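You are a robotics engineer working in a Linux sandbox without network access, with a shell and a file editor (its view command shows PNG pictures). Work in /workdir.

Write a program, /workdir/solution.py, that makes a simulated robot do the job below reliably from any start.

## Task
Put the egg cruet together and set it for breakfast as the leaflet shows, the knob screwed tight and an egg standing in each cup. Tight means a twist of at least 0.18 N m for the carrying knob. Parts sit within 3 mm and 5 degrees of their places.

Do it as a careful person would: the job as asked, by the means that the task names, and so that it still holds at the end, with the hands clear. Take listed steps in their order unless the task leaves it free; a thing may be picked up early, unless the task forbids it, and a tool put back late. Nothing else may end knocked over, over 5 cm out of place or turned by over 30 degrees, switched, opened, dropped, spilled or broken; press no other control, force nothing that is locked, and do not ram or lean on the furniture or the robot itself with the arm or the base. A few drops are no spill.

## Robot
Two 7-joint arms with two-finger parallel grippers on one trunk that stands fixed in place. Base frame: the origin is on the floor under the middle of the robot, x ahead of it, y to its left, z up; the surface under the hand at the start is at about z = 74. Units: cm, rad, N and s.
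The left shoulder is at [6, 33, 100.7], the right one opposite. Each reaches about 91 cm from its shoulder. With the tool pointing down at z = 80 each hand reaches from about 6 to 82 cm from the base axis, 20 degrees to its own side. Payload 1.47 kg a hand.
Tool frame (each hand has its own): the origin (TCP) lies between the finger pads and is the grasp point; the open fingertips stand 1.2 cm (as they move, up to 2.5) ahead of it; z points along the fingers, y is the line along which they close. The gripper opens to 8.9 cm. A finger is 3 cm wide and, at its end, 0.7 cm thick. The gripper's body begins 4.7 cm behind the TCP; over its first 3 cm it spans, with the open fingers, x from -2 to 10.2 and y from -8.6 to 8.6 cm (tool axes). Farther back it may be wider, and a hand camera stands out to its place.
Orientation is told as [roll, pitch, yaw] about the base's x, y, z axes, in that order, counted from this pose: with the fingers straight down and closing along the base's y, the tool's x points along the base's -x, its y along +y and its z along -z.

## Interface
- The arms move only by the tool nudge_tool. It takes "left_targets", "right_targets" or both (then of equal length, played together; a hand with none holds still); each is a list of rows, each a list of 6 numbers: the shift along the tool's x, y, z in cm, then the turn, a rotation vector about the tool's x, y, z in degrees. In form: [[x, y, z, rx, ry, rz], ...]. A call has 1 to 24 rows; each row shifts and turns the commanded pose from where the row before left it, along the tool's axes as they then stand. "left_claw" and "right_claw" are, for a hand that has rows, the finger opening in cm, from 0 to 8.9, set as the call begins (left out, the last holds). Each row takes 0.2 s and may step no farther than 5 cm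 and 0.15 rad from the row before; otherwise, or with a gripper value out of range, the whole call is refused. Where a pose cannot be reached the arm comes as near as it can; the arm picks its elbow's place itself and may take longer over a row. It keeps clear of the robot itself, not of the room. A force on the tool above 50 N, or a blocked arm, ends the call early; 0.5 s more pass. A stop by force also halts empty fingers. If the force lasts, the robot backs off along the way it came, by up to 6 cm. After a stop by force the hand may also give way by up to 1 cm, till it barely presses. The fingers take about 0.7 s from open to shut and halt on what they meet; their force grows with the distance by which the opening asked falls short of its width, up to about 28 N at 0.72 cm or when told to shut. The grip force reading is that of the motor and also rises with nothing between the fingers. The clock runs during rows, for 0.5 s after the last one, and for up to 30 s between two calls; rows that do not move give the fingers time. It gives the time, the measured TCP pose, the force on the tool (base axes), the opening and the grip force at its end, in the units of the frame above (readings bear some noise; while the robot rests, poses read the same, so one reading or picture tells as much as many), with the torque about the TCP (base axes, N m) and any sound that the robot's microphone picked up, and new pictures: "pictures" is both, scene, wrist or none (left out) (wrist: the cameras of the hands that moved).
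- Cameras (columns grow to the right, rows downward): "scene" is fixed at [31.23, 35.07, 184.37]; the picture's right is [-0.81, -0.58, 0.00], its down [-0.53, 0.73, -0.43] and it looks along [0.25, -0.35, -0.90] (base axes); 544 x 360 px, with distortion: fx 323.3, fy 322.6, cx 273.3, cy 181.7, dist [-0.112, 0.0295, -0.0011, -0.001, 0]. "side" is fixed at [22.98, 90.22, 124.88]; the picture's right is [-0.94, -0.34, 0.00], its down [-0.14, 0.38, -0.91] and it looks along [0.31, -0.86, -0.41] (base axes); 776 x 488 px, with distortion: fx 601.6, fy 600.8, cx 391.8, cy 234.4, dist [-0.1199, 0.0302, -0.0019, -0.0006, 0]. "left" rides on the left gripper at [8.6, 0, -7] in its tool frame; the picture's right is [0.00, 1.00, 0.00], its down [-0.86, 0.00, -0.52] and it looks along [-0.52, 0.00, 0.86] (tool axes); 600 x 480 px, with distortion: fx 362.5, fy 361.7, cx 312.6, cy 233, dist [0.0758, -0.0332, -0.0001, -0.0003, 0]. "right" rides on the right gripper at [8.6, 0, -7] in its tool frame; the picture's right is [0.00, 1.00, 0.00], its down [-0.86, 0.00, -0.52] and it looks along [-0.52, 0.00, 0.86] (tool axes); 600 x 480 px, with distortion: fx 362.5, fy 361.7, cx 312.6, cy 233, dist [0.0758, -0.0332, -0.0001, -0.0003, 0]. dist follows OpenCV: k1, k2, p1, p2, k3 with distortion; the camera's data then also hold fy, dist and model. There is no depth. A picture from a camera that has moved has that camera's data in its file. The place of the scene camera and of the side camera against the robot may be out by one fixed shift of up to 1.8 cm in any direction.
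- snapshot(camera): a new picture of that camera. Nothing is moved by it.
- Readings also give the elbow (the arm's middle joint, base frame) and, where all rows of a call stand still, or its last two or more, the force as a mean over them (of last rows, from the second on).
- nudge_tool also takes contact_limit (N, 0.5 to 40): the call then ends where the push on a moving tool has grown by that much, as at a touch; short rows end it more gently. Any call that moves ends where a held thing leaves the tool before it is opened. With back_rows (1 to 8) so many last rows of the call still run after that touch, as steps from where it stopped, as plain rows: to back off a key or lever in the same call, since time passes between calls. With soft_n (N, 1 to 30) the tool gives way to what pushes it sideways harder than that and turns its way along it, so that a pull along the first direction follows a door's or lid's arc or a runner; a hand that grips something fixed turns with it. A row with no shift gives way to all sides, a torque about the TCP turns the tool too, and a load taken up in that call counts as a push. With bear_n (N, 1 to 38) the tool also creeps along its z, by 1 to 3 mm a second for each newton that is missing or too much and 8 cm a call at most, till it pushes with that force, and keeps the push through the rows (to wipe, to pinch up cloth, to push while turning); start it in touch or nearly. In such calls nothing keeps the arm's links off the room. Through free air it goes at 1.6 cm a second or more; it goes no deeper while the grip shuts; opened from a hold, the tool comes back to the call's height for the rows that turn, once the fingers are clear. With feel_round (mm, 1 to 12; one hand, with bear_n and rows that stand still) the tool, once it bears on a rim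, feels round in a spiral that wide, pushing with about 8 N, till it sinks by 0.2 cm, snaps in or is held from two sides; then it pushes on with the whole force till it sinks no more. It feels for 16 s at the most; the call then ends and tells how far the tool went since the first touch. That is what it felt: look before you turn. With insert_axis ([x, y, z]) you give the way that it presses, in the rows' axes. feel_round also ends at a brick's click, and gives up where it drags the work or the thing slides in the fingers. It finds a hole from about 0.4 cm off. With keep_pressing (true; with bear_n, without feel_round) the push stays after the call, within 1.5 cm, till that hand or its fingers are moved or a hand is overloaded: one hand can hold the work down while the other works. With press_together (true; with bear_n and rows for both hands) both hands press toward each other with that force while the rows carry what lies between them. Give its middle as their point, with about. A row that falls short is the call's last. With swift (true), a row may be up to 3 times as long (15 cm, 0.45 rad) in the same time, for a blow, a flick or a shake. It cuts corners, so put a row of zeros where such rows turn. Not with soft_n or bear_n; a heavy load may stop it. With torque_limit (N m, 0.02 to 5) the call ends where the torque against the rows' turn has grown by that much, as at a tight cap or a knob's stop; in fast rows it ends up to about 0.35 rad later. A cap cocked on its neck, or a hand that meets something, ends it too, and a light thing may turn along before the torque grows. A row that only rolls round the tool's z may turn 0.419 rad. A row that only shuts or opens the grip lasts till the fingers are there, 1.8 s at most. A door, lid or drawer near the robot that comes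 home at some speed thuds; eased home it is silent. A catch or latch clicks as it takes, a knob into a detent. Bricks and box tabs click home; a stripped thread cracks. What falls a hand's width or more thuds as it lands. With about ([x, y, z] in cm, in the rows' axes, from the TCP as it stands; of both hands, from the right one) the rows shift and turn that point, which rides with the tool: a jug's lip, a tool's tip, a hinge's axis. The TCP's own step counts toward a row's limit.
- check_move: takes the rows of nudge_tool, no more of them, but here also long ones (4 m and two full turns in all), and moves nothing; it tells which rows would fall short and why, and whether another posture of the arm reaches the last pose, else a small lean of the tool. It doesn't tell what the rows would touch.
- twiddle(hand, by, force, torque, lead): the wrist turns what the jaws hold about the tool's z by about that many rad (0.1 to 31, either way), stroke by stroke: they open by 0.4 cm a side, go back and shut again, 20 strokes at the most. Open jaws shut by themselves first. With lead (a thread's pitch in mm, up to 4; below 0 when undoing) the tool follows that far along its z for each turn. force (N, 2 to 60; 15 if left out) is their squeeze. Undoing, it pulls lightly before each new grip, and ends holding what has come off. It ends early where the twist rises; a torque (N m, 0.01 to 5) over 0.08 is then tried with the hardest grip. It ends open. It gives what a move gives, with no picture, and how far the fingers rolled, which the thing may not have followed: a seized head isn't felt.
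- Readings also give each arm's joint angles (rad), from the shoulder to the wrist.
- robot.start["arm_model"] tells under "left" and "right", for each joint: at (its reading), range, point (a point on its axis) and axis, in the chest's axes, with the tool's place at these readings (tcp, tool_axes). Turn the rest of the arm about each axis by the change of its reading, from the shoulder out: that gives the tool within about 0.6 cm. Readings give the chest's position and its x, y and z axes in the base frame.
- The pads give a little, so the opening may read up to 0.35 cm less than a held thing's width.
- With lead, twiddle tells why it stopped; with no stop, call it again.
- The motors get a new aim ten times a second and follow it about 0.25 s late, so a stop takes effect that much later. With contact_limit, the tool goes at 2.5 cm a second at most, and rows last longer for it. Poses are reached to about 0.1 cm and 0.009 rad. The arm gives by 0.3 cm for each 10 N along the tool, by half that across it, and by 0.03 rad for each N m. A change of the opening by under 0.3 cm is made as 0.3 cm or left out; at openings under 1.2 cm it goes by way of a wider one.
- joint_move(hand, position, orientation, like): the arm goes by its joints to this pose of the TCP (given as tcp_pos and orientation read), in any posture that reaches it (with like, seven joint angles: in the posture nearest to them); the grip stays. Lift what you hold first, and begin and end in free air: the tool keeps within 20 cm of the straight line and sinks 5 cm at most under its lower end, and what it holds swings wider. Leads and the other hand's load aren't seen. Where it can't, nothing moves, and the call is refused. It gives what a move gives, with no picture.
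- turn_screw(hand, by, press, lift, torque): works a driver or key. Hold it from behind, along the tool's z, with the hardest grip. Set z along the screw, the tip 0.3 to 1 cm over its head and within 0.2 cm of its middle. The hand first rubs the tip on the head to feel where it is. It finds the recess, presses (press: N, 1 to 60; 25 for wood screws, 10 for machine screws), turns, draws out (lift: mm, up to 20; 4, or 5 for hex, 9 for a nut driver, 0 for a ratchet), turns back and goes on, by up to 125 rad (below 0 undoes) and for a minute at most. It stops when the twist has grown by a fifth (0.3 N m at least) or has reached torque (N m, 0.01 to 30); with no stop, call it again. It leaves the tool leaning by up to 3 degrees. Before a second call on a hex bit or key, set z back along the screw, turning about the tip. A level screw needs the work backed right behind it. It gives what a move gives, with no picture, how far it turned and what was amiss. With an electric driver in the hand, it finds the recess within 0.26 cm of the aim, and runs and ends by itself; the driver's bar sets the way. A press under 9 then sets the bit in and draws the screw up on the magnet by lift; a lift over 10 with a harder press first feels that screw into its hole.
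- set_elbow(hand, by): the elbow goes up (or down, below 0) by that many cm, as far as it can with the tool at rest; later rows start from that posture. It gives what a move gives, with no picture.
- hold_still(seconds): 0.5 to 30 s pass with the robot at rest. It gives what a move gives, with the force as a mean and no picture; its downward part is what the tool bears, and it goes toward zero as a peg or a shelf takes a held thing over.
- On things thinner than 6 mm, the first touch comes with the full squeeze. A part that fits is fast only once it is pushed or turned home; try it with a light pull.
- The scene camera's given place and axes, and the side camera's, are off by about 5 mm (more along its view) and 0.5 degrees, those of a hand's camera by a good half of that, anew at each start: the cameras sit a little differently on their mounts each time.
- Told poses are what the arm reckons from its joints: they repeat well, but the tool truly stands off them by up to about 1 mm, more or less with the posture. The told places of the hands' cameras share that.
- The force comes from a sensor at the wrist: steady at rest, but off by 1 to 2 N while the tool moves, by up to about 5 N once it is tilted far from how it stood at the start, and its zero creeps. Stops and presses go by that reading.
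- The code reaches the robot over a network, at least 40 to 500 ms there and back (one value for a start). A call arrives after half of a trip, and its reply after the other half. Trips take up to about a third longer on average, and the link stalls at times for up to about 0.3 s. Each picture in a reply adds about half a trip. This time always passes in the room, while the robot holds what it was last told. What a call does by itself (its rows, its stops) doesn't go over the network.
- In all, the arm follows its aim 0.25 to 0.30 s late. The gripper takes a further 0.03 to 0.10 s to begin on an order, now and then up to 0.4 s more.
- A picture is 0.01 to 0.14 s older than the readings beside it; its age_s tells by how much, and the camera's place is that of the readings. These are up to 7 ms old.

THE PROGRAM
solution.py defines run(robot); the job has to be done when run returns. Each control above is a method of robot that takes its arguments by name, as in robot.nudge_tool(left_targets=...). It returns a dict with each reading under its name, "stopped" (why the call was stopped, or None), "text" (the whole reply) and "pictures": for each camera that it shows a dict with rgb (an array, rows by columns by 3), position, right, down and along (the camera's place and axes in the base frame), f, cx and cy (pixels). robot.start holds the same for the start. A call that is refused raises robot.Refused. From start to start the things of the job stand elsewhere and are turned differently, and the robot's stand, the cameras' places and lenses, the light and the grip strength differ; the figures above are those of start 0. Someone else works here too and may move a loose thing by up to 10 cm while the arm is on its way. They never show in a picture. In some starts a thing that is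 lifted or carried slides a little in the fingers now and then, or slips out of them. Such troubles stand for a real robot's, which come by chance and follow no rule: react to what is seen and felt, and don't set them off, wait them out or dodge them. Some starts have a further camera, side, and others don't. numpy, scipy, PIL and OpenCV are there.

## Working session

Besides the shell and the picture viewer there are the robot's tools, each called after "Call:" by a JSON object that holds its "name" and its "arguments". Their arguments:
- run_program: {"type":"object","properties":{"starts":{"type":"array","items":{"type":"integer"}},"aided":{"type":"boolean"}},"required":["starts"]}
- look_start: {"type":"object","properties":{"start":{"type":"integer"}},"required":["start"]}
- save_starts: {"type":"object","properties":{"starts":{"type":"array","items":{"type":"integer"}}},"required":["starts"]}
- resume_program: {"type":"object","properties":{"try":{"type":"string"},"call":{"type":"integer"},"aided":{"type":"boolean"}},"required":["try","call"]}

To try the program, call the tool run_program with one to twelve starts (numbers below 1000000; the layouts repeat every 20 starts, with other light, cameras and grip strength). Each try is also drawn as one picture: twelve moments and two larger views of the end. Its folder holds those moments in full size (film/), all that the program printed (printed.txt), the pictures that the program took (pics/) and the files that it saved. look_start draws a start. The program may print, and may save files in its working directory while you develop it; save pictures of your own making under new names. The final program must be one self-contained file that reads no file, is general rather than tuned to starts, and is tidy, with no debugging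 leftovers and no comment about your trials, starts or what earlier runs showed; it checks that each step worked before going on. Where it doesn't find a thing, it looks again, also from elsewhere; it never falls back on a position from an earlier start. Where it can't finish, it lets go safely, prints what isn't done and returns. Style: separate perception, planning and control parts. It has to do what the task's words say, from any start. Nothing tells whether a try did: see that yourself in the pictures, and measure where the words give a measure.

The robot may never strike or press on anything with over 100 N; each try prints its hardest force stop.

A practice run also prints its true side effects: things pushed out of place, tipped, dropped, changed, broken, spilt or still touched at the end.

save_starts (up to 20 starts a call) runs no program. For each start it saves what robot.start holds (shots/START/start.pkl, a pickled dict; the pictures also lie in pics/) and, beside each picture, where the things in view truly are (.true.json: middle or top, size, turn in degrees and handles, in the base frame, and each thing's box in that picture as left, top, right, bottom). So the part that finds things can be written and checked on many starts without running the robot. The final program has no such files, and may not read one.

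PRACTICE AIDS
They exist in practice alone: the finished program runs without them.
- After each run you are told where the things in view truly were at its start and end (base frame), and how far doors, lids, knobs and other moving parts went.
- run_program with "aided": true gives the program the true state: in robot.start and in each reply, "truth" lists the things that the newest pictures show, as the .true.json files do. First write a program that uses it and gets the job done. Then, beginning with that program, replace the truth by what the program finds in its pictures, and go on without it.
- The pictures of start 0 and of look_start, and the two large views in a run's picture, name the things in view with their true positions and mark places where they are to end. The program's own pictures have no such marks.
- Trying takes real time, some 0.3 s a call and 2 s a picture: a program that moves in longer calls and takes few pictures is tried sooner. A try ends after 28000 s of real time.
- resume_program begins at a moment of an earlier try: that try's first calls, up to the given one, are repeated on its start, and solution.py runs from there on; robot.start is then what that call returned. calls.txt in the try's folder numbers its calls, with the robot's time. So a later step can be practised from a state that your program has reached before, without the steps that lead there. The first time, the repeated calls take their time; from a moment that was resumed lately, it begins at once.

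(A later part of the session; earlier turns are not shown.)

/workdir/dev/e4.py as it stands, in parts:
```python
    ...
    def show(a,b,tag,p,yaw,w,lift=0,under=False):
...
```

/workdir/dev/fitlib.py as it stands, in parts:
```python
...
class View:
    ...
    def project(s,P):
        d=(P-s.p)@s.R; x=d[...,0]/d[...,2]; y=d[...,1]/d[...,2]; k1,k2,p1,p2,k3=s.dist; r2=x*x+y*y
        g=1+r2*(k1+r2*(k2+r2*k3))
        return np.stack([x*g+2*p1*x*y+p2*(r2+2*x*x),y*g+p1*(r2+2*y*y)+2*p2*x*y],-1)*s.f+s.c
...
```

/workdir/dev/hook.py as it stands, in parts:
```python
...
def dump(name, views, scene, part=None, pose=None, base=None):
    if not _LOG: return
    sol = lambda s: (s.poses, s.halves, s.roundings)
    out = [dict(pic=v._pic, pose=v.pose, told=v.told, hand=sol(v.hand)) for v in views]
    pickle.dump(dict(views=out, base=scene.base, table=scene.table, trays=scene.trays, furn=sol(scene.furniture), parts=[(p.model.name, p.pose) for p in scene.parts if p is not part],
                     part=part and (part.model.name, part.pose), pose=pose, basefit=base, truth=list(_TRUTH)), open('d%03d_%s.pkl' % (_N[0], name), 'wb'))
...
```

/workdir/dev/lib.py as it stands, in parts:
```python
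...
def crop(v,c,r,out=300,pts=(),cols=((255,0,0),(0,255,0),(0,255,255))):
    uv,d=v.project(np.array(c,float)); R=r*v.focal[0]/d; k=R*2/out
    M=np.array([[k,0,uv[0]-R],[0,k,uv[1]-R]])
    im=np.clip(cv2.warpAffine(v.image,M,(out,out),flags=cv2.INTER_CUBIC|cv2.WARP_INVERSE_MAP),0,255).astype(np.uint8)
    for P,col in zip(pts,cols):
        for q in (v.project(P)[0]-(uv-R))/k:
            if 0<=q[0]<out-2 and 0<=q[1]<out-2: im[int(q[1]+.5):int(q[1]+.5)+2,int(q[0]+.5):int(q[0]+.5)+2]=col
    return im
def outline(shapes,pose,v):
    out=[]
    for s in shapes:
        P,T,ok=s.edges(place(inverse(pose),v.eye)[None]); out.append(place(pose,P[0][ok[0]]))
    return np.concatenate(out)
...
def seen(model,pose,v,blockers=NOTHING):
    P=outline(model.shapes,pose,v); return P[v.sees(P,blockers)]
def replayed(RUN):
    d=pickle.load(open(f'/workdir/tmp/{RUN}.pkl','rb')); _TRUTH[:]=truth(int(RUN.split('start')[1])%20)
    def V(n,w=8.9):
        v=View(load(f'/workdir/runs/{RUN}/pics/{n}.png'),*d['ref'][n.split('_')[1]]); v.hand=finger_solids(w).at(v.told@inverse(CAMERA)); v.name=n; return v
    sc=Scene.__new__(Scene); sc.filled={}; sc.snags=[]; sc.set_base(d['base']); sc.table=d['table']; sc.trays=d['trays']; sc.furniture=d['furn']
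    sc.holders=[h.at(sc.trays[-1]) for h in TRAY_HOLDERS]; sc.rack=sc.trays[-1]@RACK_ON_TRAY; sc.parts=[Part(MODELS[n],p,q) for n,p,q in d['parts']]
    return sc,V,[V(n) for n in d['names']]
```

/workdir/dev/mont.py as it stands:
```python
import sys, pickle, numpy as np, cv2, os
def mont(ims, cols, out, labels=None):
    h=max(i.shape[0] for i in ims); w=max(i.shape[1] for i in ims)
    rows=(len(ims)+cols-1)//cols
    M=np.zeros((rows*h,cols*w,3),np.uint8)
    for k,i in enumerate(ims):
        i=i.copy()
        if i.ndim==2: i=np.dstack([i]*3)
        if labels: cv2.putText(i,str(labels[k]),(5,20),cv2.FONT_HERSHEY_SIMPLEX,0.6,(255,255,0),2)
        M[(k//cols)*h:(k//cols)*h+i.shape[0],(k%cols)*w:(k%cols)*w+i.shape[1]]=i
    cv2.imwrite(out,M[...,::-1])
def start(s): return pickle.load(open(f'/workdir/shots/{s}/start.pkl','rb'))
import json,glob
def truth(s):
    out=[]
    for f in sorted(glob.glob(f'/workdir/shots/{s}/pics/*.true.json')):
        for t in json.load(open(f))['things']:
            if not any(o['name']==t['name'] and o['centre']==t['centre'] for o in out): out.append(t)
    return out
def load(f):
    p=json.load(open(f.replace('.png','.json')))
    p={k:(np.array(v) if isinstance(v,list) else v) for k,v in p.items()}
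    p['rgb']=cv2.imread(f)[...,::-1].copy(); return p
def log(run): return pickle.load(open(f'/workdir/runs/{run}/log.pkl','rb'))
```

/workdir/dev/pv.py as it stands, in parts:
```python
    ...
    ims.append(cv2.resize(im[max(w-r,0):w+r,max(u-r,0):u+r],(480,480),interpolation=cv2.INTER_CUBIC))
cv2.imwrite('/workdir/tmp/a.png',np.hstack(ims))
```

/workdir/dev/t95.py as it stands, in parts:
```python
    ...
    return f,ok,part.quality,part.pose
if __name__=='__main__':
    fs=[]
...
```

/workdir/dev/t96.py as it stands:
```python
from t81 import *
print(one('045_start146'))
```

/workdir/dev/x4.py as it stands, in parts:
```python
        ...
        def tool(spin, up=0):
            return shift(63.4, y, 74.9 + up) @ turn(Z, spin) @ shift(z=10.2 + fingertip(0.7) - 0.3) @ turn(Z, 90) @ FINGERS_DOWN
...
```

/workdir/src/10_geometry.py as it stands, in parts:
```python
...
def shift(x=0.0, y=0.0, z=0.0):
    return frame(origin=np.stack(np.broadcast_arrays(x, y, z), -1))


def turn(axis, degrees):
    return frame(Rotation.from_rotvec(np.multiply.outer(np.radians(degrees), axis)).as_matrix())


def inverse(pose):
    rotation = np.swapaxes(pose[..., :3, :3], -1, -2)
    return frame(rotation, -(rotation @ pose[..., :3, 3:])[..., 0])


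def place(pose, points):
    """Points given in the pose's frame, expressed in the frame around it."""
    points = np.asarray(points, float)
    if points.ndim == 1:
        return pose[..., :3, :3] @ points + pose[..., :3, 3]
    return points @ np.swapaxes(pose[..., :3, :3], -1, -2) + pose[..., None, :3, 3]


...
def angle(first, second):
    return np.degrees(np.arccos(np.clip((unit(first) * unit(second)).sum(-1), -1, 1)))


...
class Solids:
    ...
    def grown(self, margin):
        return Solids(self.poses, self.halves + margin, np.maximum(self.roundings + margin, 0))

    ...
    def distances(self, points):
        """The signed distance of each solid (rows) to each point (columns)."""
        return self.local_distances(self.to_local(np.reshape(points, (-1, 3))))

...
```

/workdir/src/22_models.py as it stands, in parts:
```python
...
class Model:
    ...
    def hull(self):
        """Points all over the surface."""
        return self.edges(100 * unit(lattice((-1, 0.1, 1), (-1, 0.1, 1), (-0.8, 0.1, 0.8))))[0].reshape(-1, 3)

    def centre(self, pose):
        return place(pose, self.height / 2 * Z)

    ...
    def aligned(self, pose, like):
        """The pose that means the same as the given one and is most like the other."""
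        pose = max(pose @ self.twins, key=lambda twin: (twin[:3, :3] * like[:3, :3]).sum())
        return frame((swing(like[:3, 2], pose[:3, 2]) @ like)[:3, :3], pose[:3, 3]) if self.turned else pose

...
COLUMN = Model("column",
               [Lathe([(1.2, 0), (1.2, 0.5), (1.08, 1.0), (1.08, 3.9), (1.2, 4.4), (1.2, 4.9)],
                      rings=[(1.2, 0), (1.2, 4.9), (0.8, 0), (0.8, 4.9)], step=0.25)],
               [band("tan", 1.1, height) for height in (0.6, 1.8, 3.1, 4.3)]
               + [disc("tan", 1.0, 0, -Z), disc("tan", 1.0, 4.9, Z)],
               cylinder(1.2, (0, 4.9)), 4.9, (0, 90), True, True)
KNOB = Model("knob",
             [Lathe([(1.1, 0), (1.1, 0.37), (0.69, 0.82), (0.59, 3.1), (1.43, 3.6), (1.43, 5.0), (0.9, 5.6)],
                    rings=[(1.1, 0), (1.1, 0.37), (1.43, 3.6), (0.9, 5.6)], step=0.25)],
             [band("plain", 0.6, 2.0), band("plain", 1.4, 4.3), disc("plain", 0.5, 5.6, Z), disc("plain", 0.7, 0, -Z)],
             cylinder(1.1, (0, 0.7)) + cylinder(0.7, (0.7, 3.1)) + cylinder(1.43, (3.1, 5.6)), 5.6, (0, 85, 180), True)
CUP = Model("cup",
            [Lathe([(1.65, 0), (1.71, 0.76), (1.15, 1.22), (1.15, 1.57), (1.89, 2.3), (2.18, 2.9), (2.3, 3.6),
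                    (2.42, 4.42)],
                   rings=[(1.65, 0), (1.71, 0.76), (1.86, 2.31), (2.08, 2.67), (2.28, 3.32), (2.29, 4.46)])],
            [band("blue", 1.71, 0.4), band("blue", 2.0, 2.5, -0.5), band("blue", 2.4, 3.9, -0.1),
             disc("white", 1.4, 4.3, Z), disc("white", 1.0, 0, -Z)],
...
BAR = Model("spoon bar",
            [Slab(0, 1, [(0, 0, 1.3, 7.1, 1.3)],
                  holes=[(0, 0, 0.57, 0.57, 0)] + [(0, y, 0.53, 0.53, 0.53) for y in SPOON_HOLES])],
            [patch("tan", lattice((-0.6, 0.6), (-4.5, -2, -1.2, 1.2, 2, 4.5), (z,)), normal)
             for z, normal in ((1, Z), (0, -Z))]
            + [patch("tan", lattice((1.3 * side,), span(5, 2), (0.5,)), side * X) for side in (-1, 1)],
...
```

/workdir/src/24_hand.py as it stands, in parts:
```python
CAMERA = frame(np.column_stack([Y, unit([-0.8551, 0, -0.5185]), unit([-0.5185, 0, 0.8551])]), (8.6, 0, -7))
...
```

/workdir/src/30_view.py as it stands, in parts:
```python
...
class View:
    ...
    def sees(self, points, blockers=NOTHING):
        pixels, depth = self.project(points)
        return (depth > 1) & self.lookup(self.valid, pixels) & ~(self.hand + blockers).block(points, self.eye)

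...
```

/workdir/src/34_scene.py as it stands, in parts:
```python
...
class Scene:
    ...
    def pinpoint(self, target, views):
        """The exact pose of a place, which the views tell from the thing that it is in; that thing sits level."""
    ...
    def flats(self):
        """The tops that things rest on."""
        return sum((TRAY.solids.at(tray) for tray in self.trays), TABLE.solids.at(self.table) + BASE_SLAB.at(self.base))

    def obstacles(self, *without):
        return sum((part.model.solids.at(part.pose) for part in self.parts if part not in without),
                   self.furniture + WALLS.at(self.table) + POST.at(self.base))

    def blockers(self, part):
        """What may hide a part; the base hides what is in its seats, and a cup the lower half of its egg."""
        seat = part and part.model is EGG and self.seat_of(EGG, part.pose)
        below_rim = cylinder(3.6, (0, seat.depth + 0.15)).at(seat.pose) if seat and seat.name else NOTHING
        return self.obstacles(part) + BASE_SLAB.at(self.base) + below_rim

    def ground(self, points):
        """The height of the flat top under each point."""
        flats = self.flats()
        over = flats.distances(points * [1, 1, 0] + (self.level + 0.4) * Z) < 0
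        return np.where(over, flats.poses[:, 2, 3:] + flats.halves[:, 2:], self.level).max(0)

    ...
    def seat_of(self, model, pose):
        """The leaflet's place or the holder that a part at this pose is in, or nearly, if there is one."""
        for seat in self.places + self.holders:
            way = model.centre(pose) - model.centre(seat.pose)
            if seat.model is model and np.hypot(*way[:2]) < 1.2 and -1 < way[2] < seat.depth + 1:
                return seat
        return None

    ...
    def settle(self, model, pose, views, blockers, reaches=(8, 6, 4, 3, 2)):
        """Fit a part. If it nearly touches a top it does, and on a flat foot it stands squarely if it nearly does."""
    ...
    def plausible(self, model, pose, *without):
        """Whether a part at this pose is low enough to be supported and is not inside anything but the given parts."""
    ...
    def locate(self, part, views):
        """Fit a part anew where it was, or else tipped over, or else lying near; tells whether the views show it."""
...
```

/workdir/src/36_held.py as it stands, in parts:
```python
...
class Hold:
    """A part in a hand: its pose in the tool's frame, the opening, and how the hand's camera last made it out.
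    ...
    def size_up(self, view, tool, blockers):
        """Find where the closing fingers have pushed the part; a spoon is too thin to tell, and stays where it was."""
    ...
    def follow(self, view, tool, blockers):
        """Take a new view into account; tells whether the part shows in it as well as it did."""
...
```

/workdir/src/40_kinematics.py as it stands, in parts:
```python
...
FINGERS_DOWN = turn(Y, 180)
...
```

```bash
cd /workdir/dev; cat > t97.py <<'E'
from lib import *
import lib
sc,V,vs=replayed('045_start146')
cups=[p for p in sc.parts if p.model is CUP]
for m in (COLUMN,BAR,KNOB):
    p=next(p for p in sc.parts if p.model is m); g=next(g for g in sc.places if g.model is m); p.pose=g.pose.copy(); sc.filled[g]=p
v0=V('350_left'); 
cup=min(cups,key=lambda p:np.linalg.norm(v0.project(p.centre)[0]-(300,200)))
others=[c for c in cups if c is not cup]
goals=[g for g in sc.places if g.model is CUP]
for c,g in zip(others,goals): c.pose=g.pose.copy(); sc.filled[g]=c
goal=goals[3]
if __name__=='__main__':
    sc.locate(cup,[V('350_left'),V('352_left')])
    v=V('358_left',4.8); tool=v.told@inverse(CAMERA)
    pose=CUP.aligned(inverse(tool)@cup.pose,FINGERS_DOWN); pose[1,3]-=CUP.centre(pose)[1]
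    h=Hold(cup,pose,4.8); h.size_up(v,tool,sc.blockers(cup)); print(h.pose,'tilt',angle(tool[:3,2],-Z))
    ims=[crop(v,CUP.centre(tool@h.pose),4.5,600,[outline(CUP.shapes,tool@h.seen.pose,v)])]
    for n in ('362_left','365_left'):
        v=V(n,4.8); tool=v.told@inverse(CAMERA)
        h.follow(v,tool,sc.obstacles(cup).grown(.2)); cup.pose=tool@h.pose
        print(h.pose, show(CUP,cup.pose),'tool tilt',angle(tool[:3,2],-Z), CUP.centre(sc.pinpoint(goal,[v])))
        ims.append(crop(v,cup.centre,4.5,600,[outline(CUP.shapes,tool@h.seen.pose,v)]))
    cup.pose=goal.pose.copy()
    views=[V('372_left'),V('378_left')]
    print(sc.locate(cup,views))
    g=shift(57.3,11.1,77.3)@turn(Z,180)@turn(Y,50)@shift(z=-2.2)
    f=sc.settle(CUP,g,views,sc.blockers(cup)); print(show(CUP,f.pose),f.outline,f.paint,f.sight,sc.plausible(CUP,f.pose,cup),sc.seat_of(CUP,f.pose))
    s=place(f.pose,CUP.hull[::23]); print((s[:,2]-sc.ground(s)).min(),sc.flats().distances(s).min(), sc.base[:3,3])
    for v in views: ims.append(crop(v,CUP.centre(f.pose),4.5,600,[outline(CUP.shapes,f.pose,v)]))
    mont(ims,3,'/workdir/tmp/a.png')
E
python t97.py
```

```text
locate cup [57.43 44.9  76.98] t0 h-142 q 0.78 0.99 2.0 ERR [ 0.03 -0.1  -0.12] truth tilt 0
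held 4.80 [-0.005 -0.004 -0.001] q 0.71 0.67 1.0 ERR [ 0.01 -0.04 -0.12] truth tilt 0
[[-1.     0.    -0.004 -0.   ]
 [-0.     1.     0.002 -0.009]
 [ 0.004  0.002 -1.     5.93 ]
 [ 0.     0.     0.     1.   ]] tilt 0.23582005591675598
follow cup [-1.892  0.049 -0.174 -0.334 -0.08   0.107] [ -1.699 -20.719  -0.054] q 0.52 0.98 still 0.16 was 0.82 SLID
base [0.015 0.055] 0.17 q 0.84 0.23
drift base [0.011 0.054 0.   ] q 0.84 0.23
[[-0.937  0.005  0.35  -1.892]
 [-0.004  1.    -0.027  0.04 ]
 [-0.35  -0.027 -0.936  5.757]
 [ 0.     0.     0.     1.   ]] [57.7  11.51 82.12] t21 h-10 tool tilt 0.42657832315908506 [58.803 11.118 77.105]
follow cup [ 1.974  0.037 -0.621  0.345  0.084 -0.9  ] [ 0.692 21.657 -0.349] q 0.79 1.00 still 0.58 was 0.52 SLID
base [0.214 0.045] 1.15 q 0.79 0.14
drift base [ 0.037  0.053 -0.   ] q 0.91 0.12
[[-1.     0.003 -0.02   0.083]
 [ 0.004  1.    -0.016  0.077]
 [ 0.02  -0.016 -1.     5.136]
 [ 0.     0.     0.     1.   ]] [59.7  11.07 83.36] t23 h-177 tool tilt 22.358646179116594 [58.835 11.124 77.105]
tipped [58.77 11.14 77.11] t0 h-170 0.09 [58.33 11.3  76.98] t33 h167 0.16
near [57.28 11.28 77.57] t63 h-179 0.49
locate cup [57.28 11.28 77.57] t63 h-179 q 0.53 0.90 2.0 ERR [ -7.52 -15.52   0.47] truth tilt 0
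True
[57.34 11.09 77.02] t51 h-176 0.512218300976951 0.6254901960784314 1.9298245614035088 False None
-1.3452624295720312 -0.849478573945768 [63.506  7.482 75.705]
```

View /workdir/tmp/a.png

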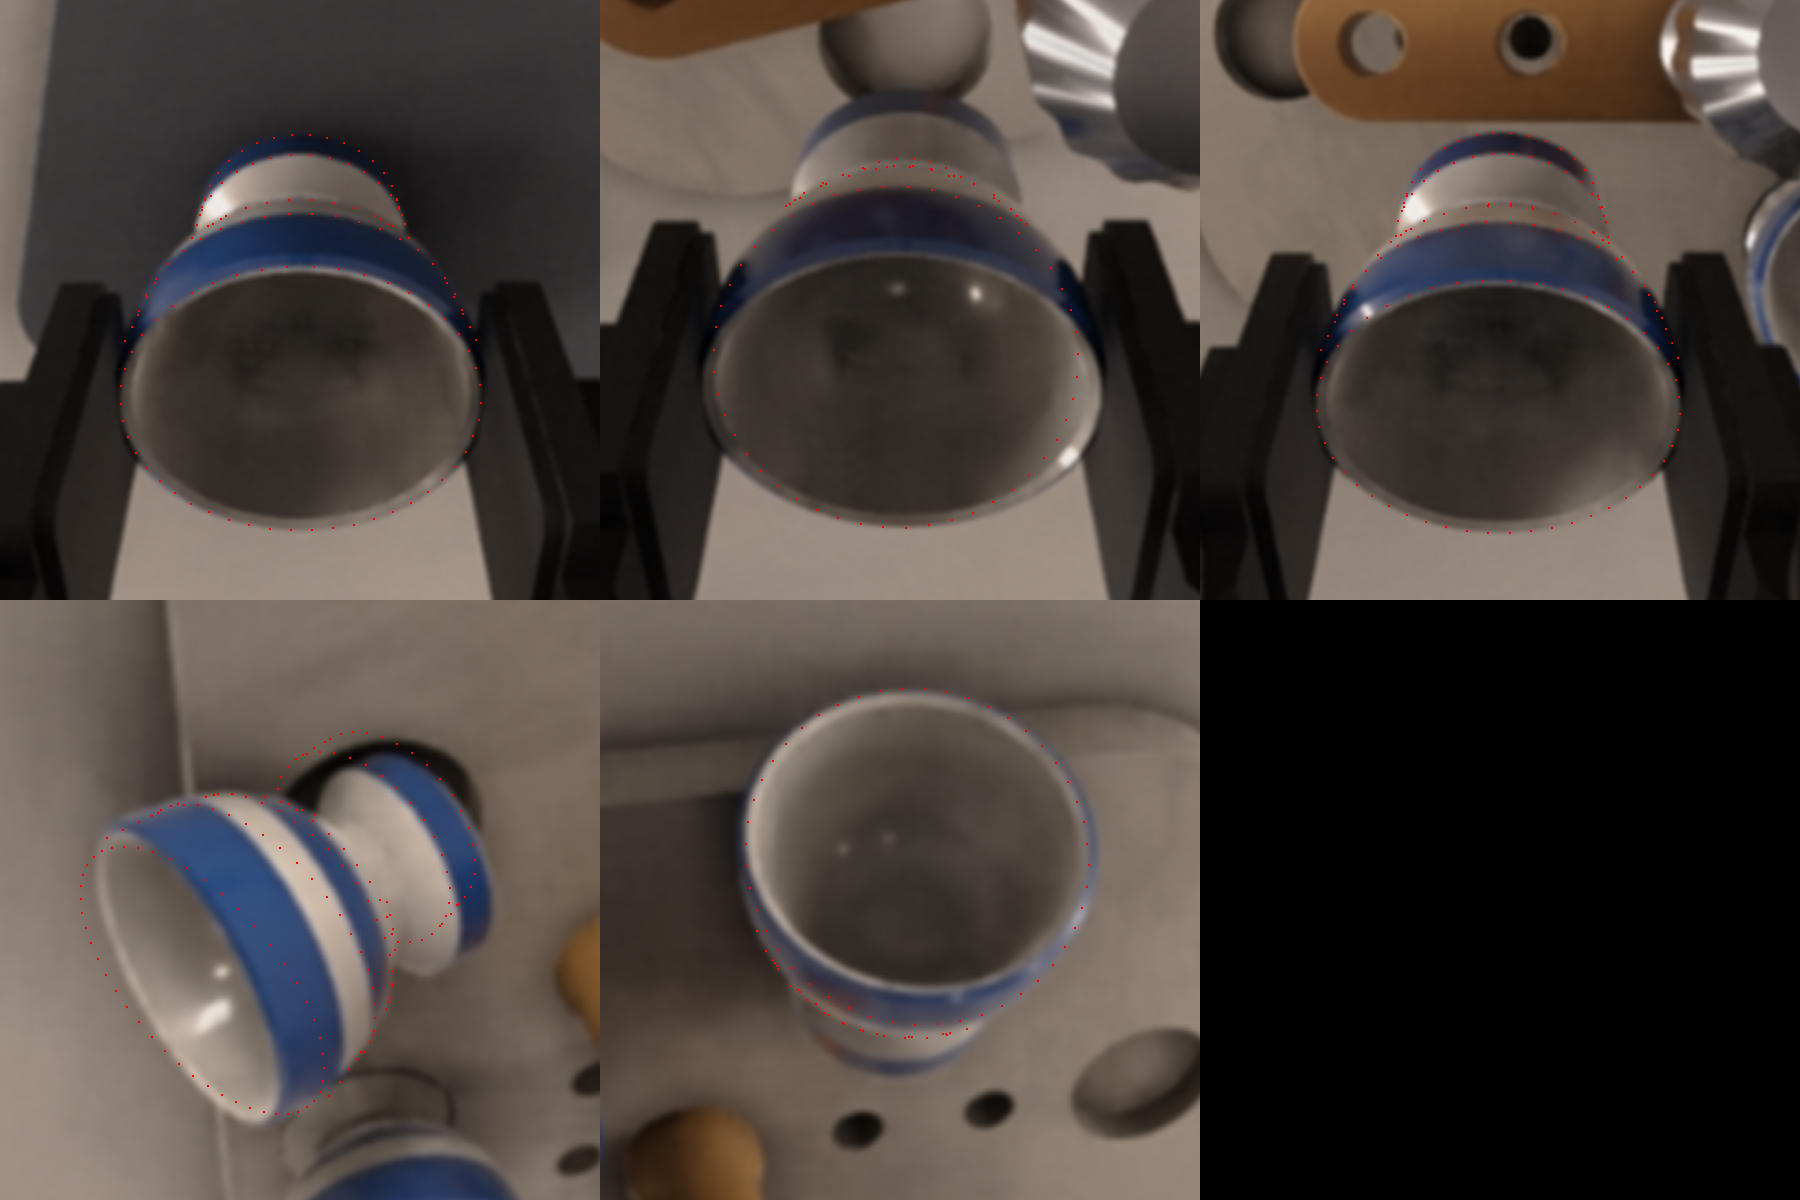

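```bash
cd /workdir/dev; cat > t98.py <<'E'
from t97 import *
import os
cup.pose=goal.pose.copy()
views=[V('372_left'),V('378_left')]
best=None
for tilt in (55,60,65,70,75,80):
  for z in (77.3,77.7):
    g=shift(57.3,11.1,z)@turn(Z,180)@turn(Y,tilt)@shift(z=-2.2)
    f=sc.settle(CUP,g,views,sc.blockers(cup)); s=place(f.pose,CUP.hull[::23])
    print(tilt,show(CUP,f.pose),'%.2f %.2f'%(f.outline,f.quality),sc.plausible(CUP,f.pose,cup),sc.seat_of(CUP,f.pose) is not None,(s[:,2]-sc.ground(s)).min().round(2),sc.flats().distances(s).min().round(2))
    if not best or f.quality>best.quality: best=f
names=sorted((os.path.basename(f)[:-4] for f in glob.glob('../runs/045_start146/pics/*.png') if 'scene' not in f and 'side' not in f),key=lambda n:int(n.split('_')[0]))
names=[n for n in names if 372<=int(n.split('_')[0])<=470]; print(names)
ims=[]
for n in names:
    v=V(n)
    if v.sees(CUP.centre(best.pose)[None])[0]: ims.append((n,crop(v,CUP.centre(best.pose),4.5,400,[outline(CUP.shapes,best.pose,v)])))
ims=ims[:15]
mont([i for _,i in ims],5,'/workdir/tmp/a.png',[n for n,_ in ims])
pickle.dump(best.pose,open('../tmp/cup146.pkl','wb'))
E
python t98.py
```

```text
55 [57.44 11.06 77.34] t65 h-177 0.78 0.72 False False -0.79 -0.79
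55 [57.44 11.06 77.35] t65 h-177 0.78 0.72 False False -0.79 -0.79
60 [57.44 11.06 77.34] t65 h-177 0.78 0.72 False False -0.79 -0.79
60 [57.44 11.06 77.35] t65 h-177 0.78 0.71 False False -0.79 -0.79
65 [57.44 11.06 77.34] t65 h-177 0.78 0.72 False False -0.79 -0.79
65 [57.44 11.06 77.35] t65 h-177 0.78 0.72 False False -0.79 -0.79
70 [57.44 11.06 77.34] t65 h-177 0.78 0.72 False False -0.79 -0.79
70 [57.44 11.06 77.35] t65 h-177 0.78 0.72 False False -0.79 -0.79
75 [57.37 11.09 77.08] t74 h179 0.40 0.27 False False -0.82 -0.82
75 [57.44 11.06 77.34] t65 h-177 0.78 0.72 False False -0.79 -0.79
80 [57.36 11.1  77.07] t74 h179 0.39 0.27 False False -0.83 -0.83
80 [57.43 11.15 77.43] t72 h-177 0.41 0.29 True False -0.5 -0.51
['372_left', '378_left', '384_left', '386_left', '388_left', '390_left', '392_left', '394_left', '397_left', '402_left', '408_left', '412_left', '415_right', '417_right', '419_right', '421_right', '423_right', '425_right', '429_right', '434_right', '440_right', '444_right', '447_right', '452_right', '458_left', '461_left', '466_right', '470_right']
```

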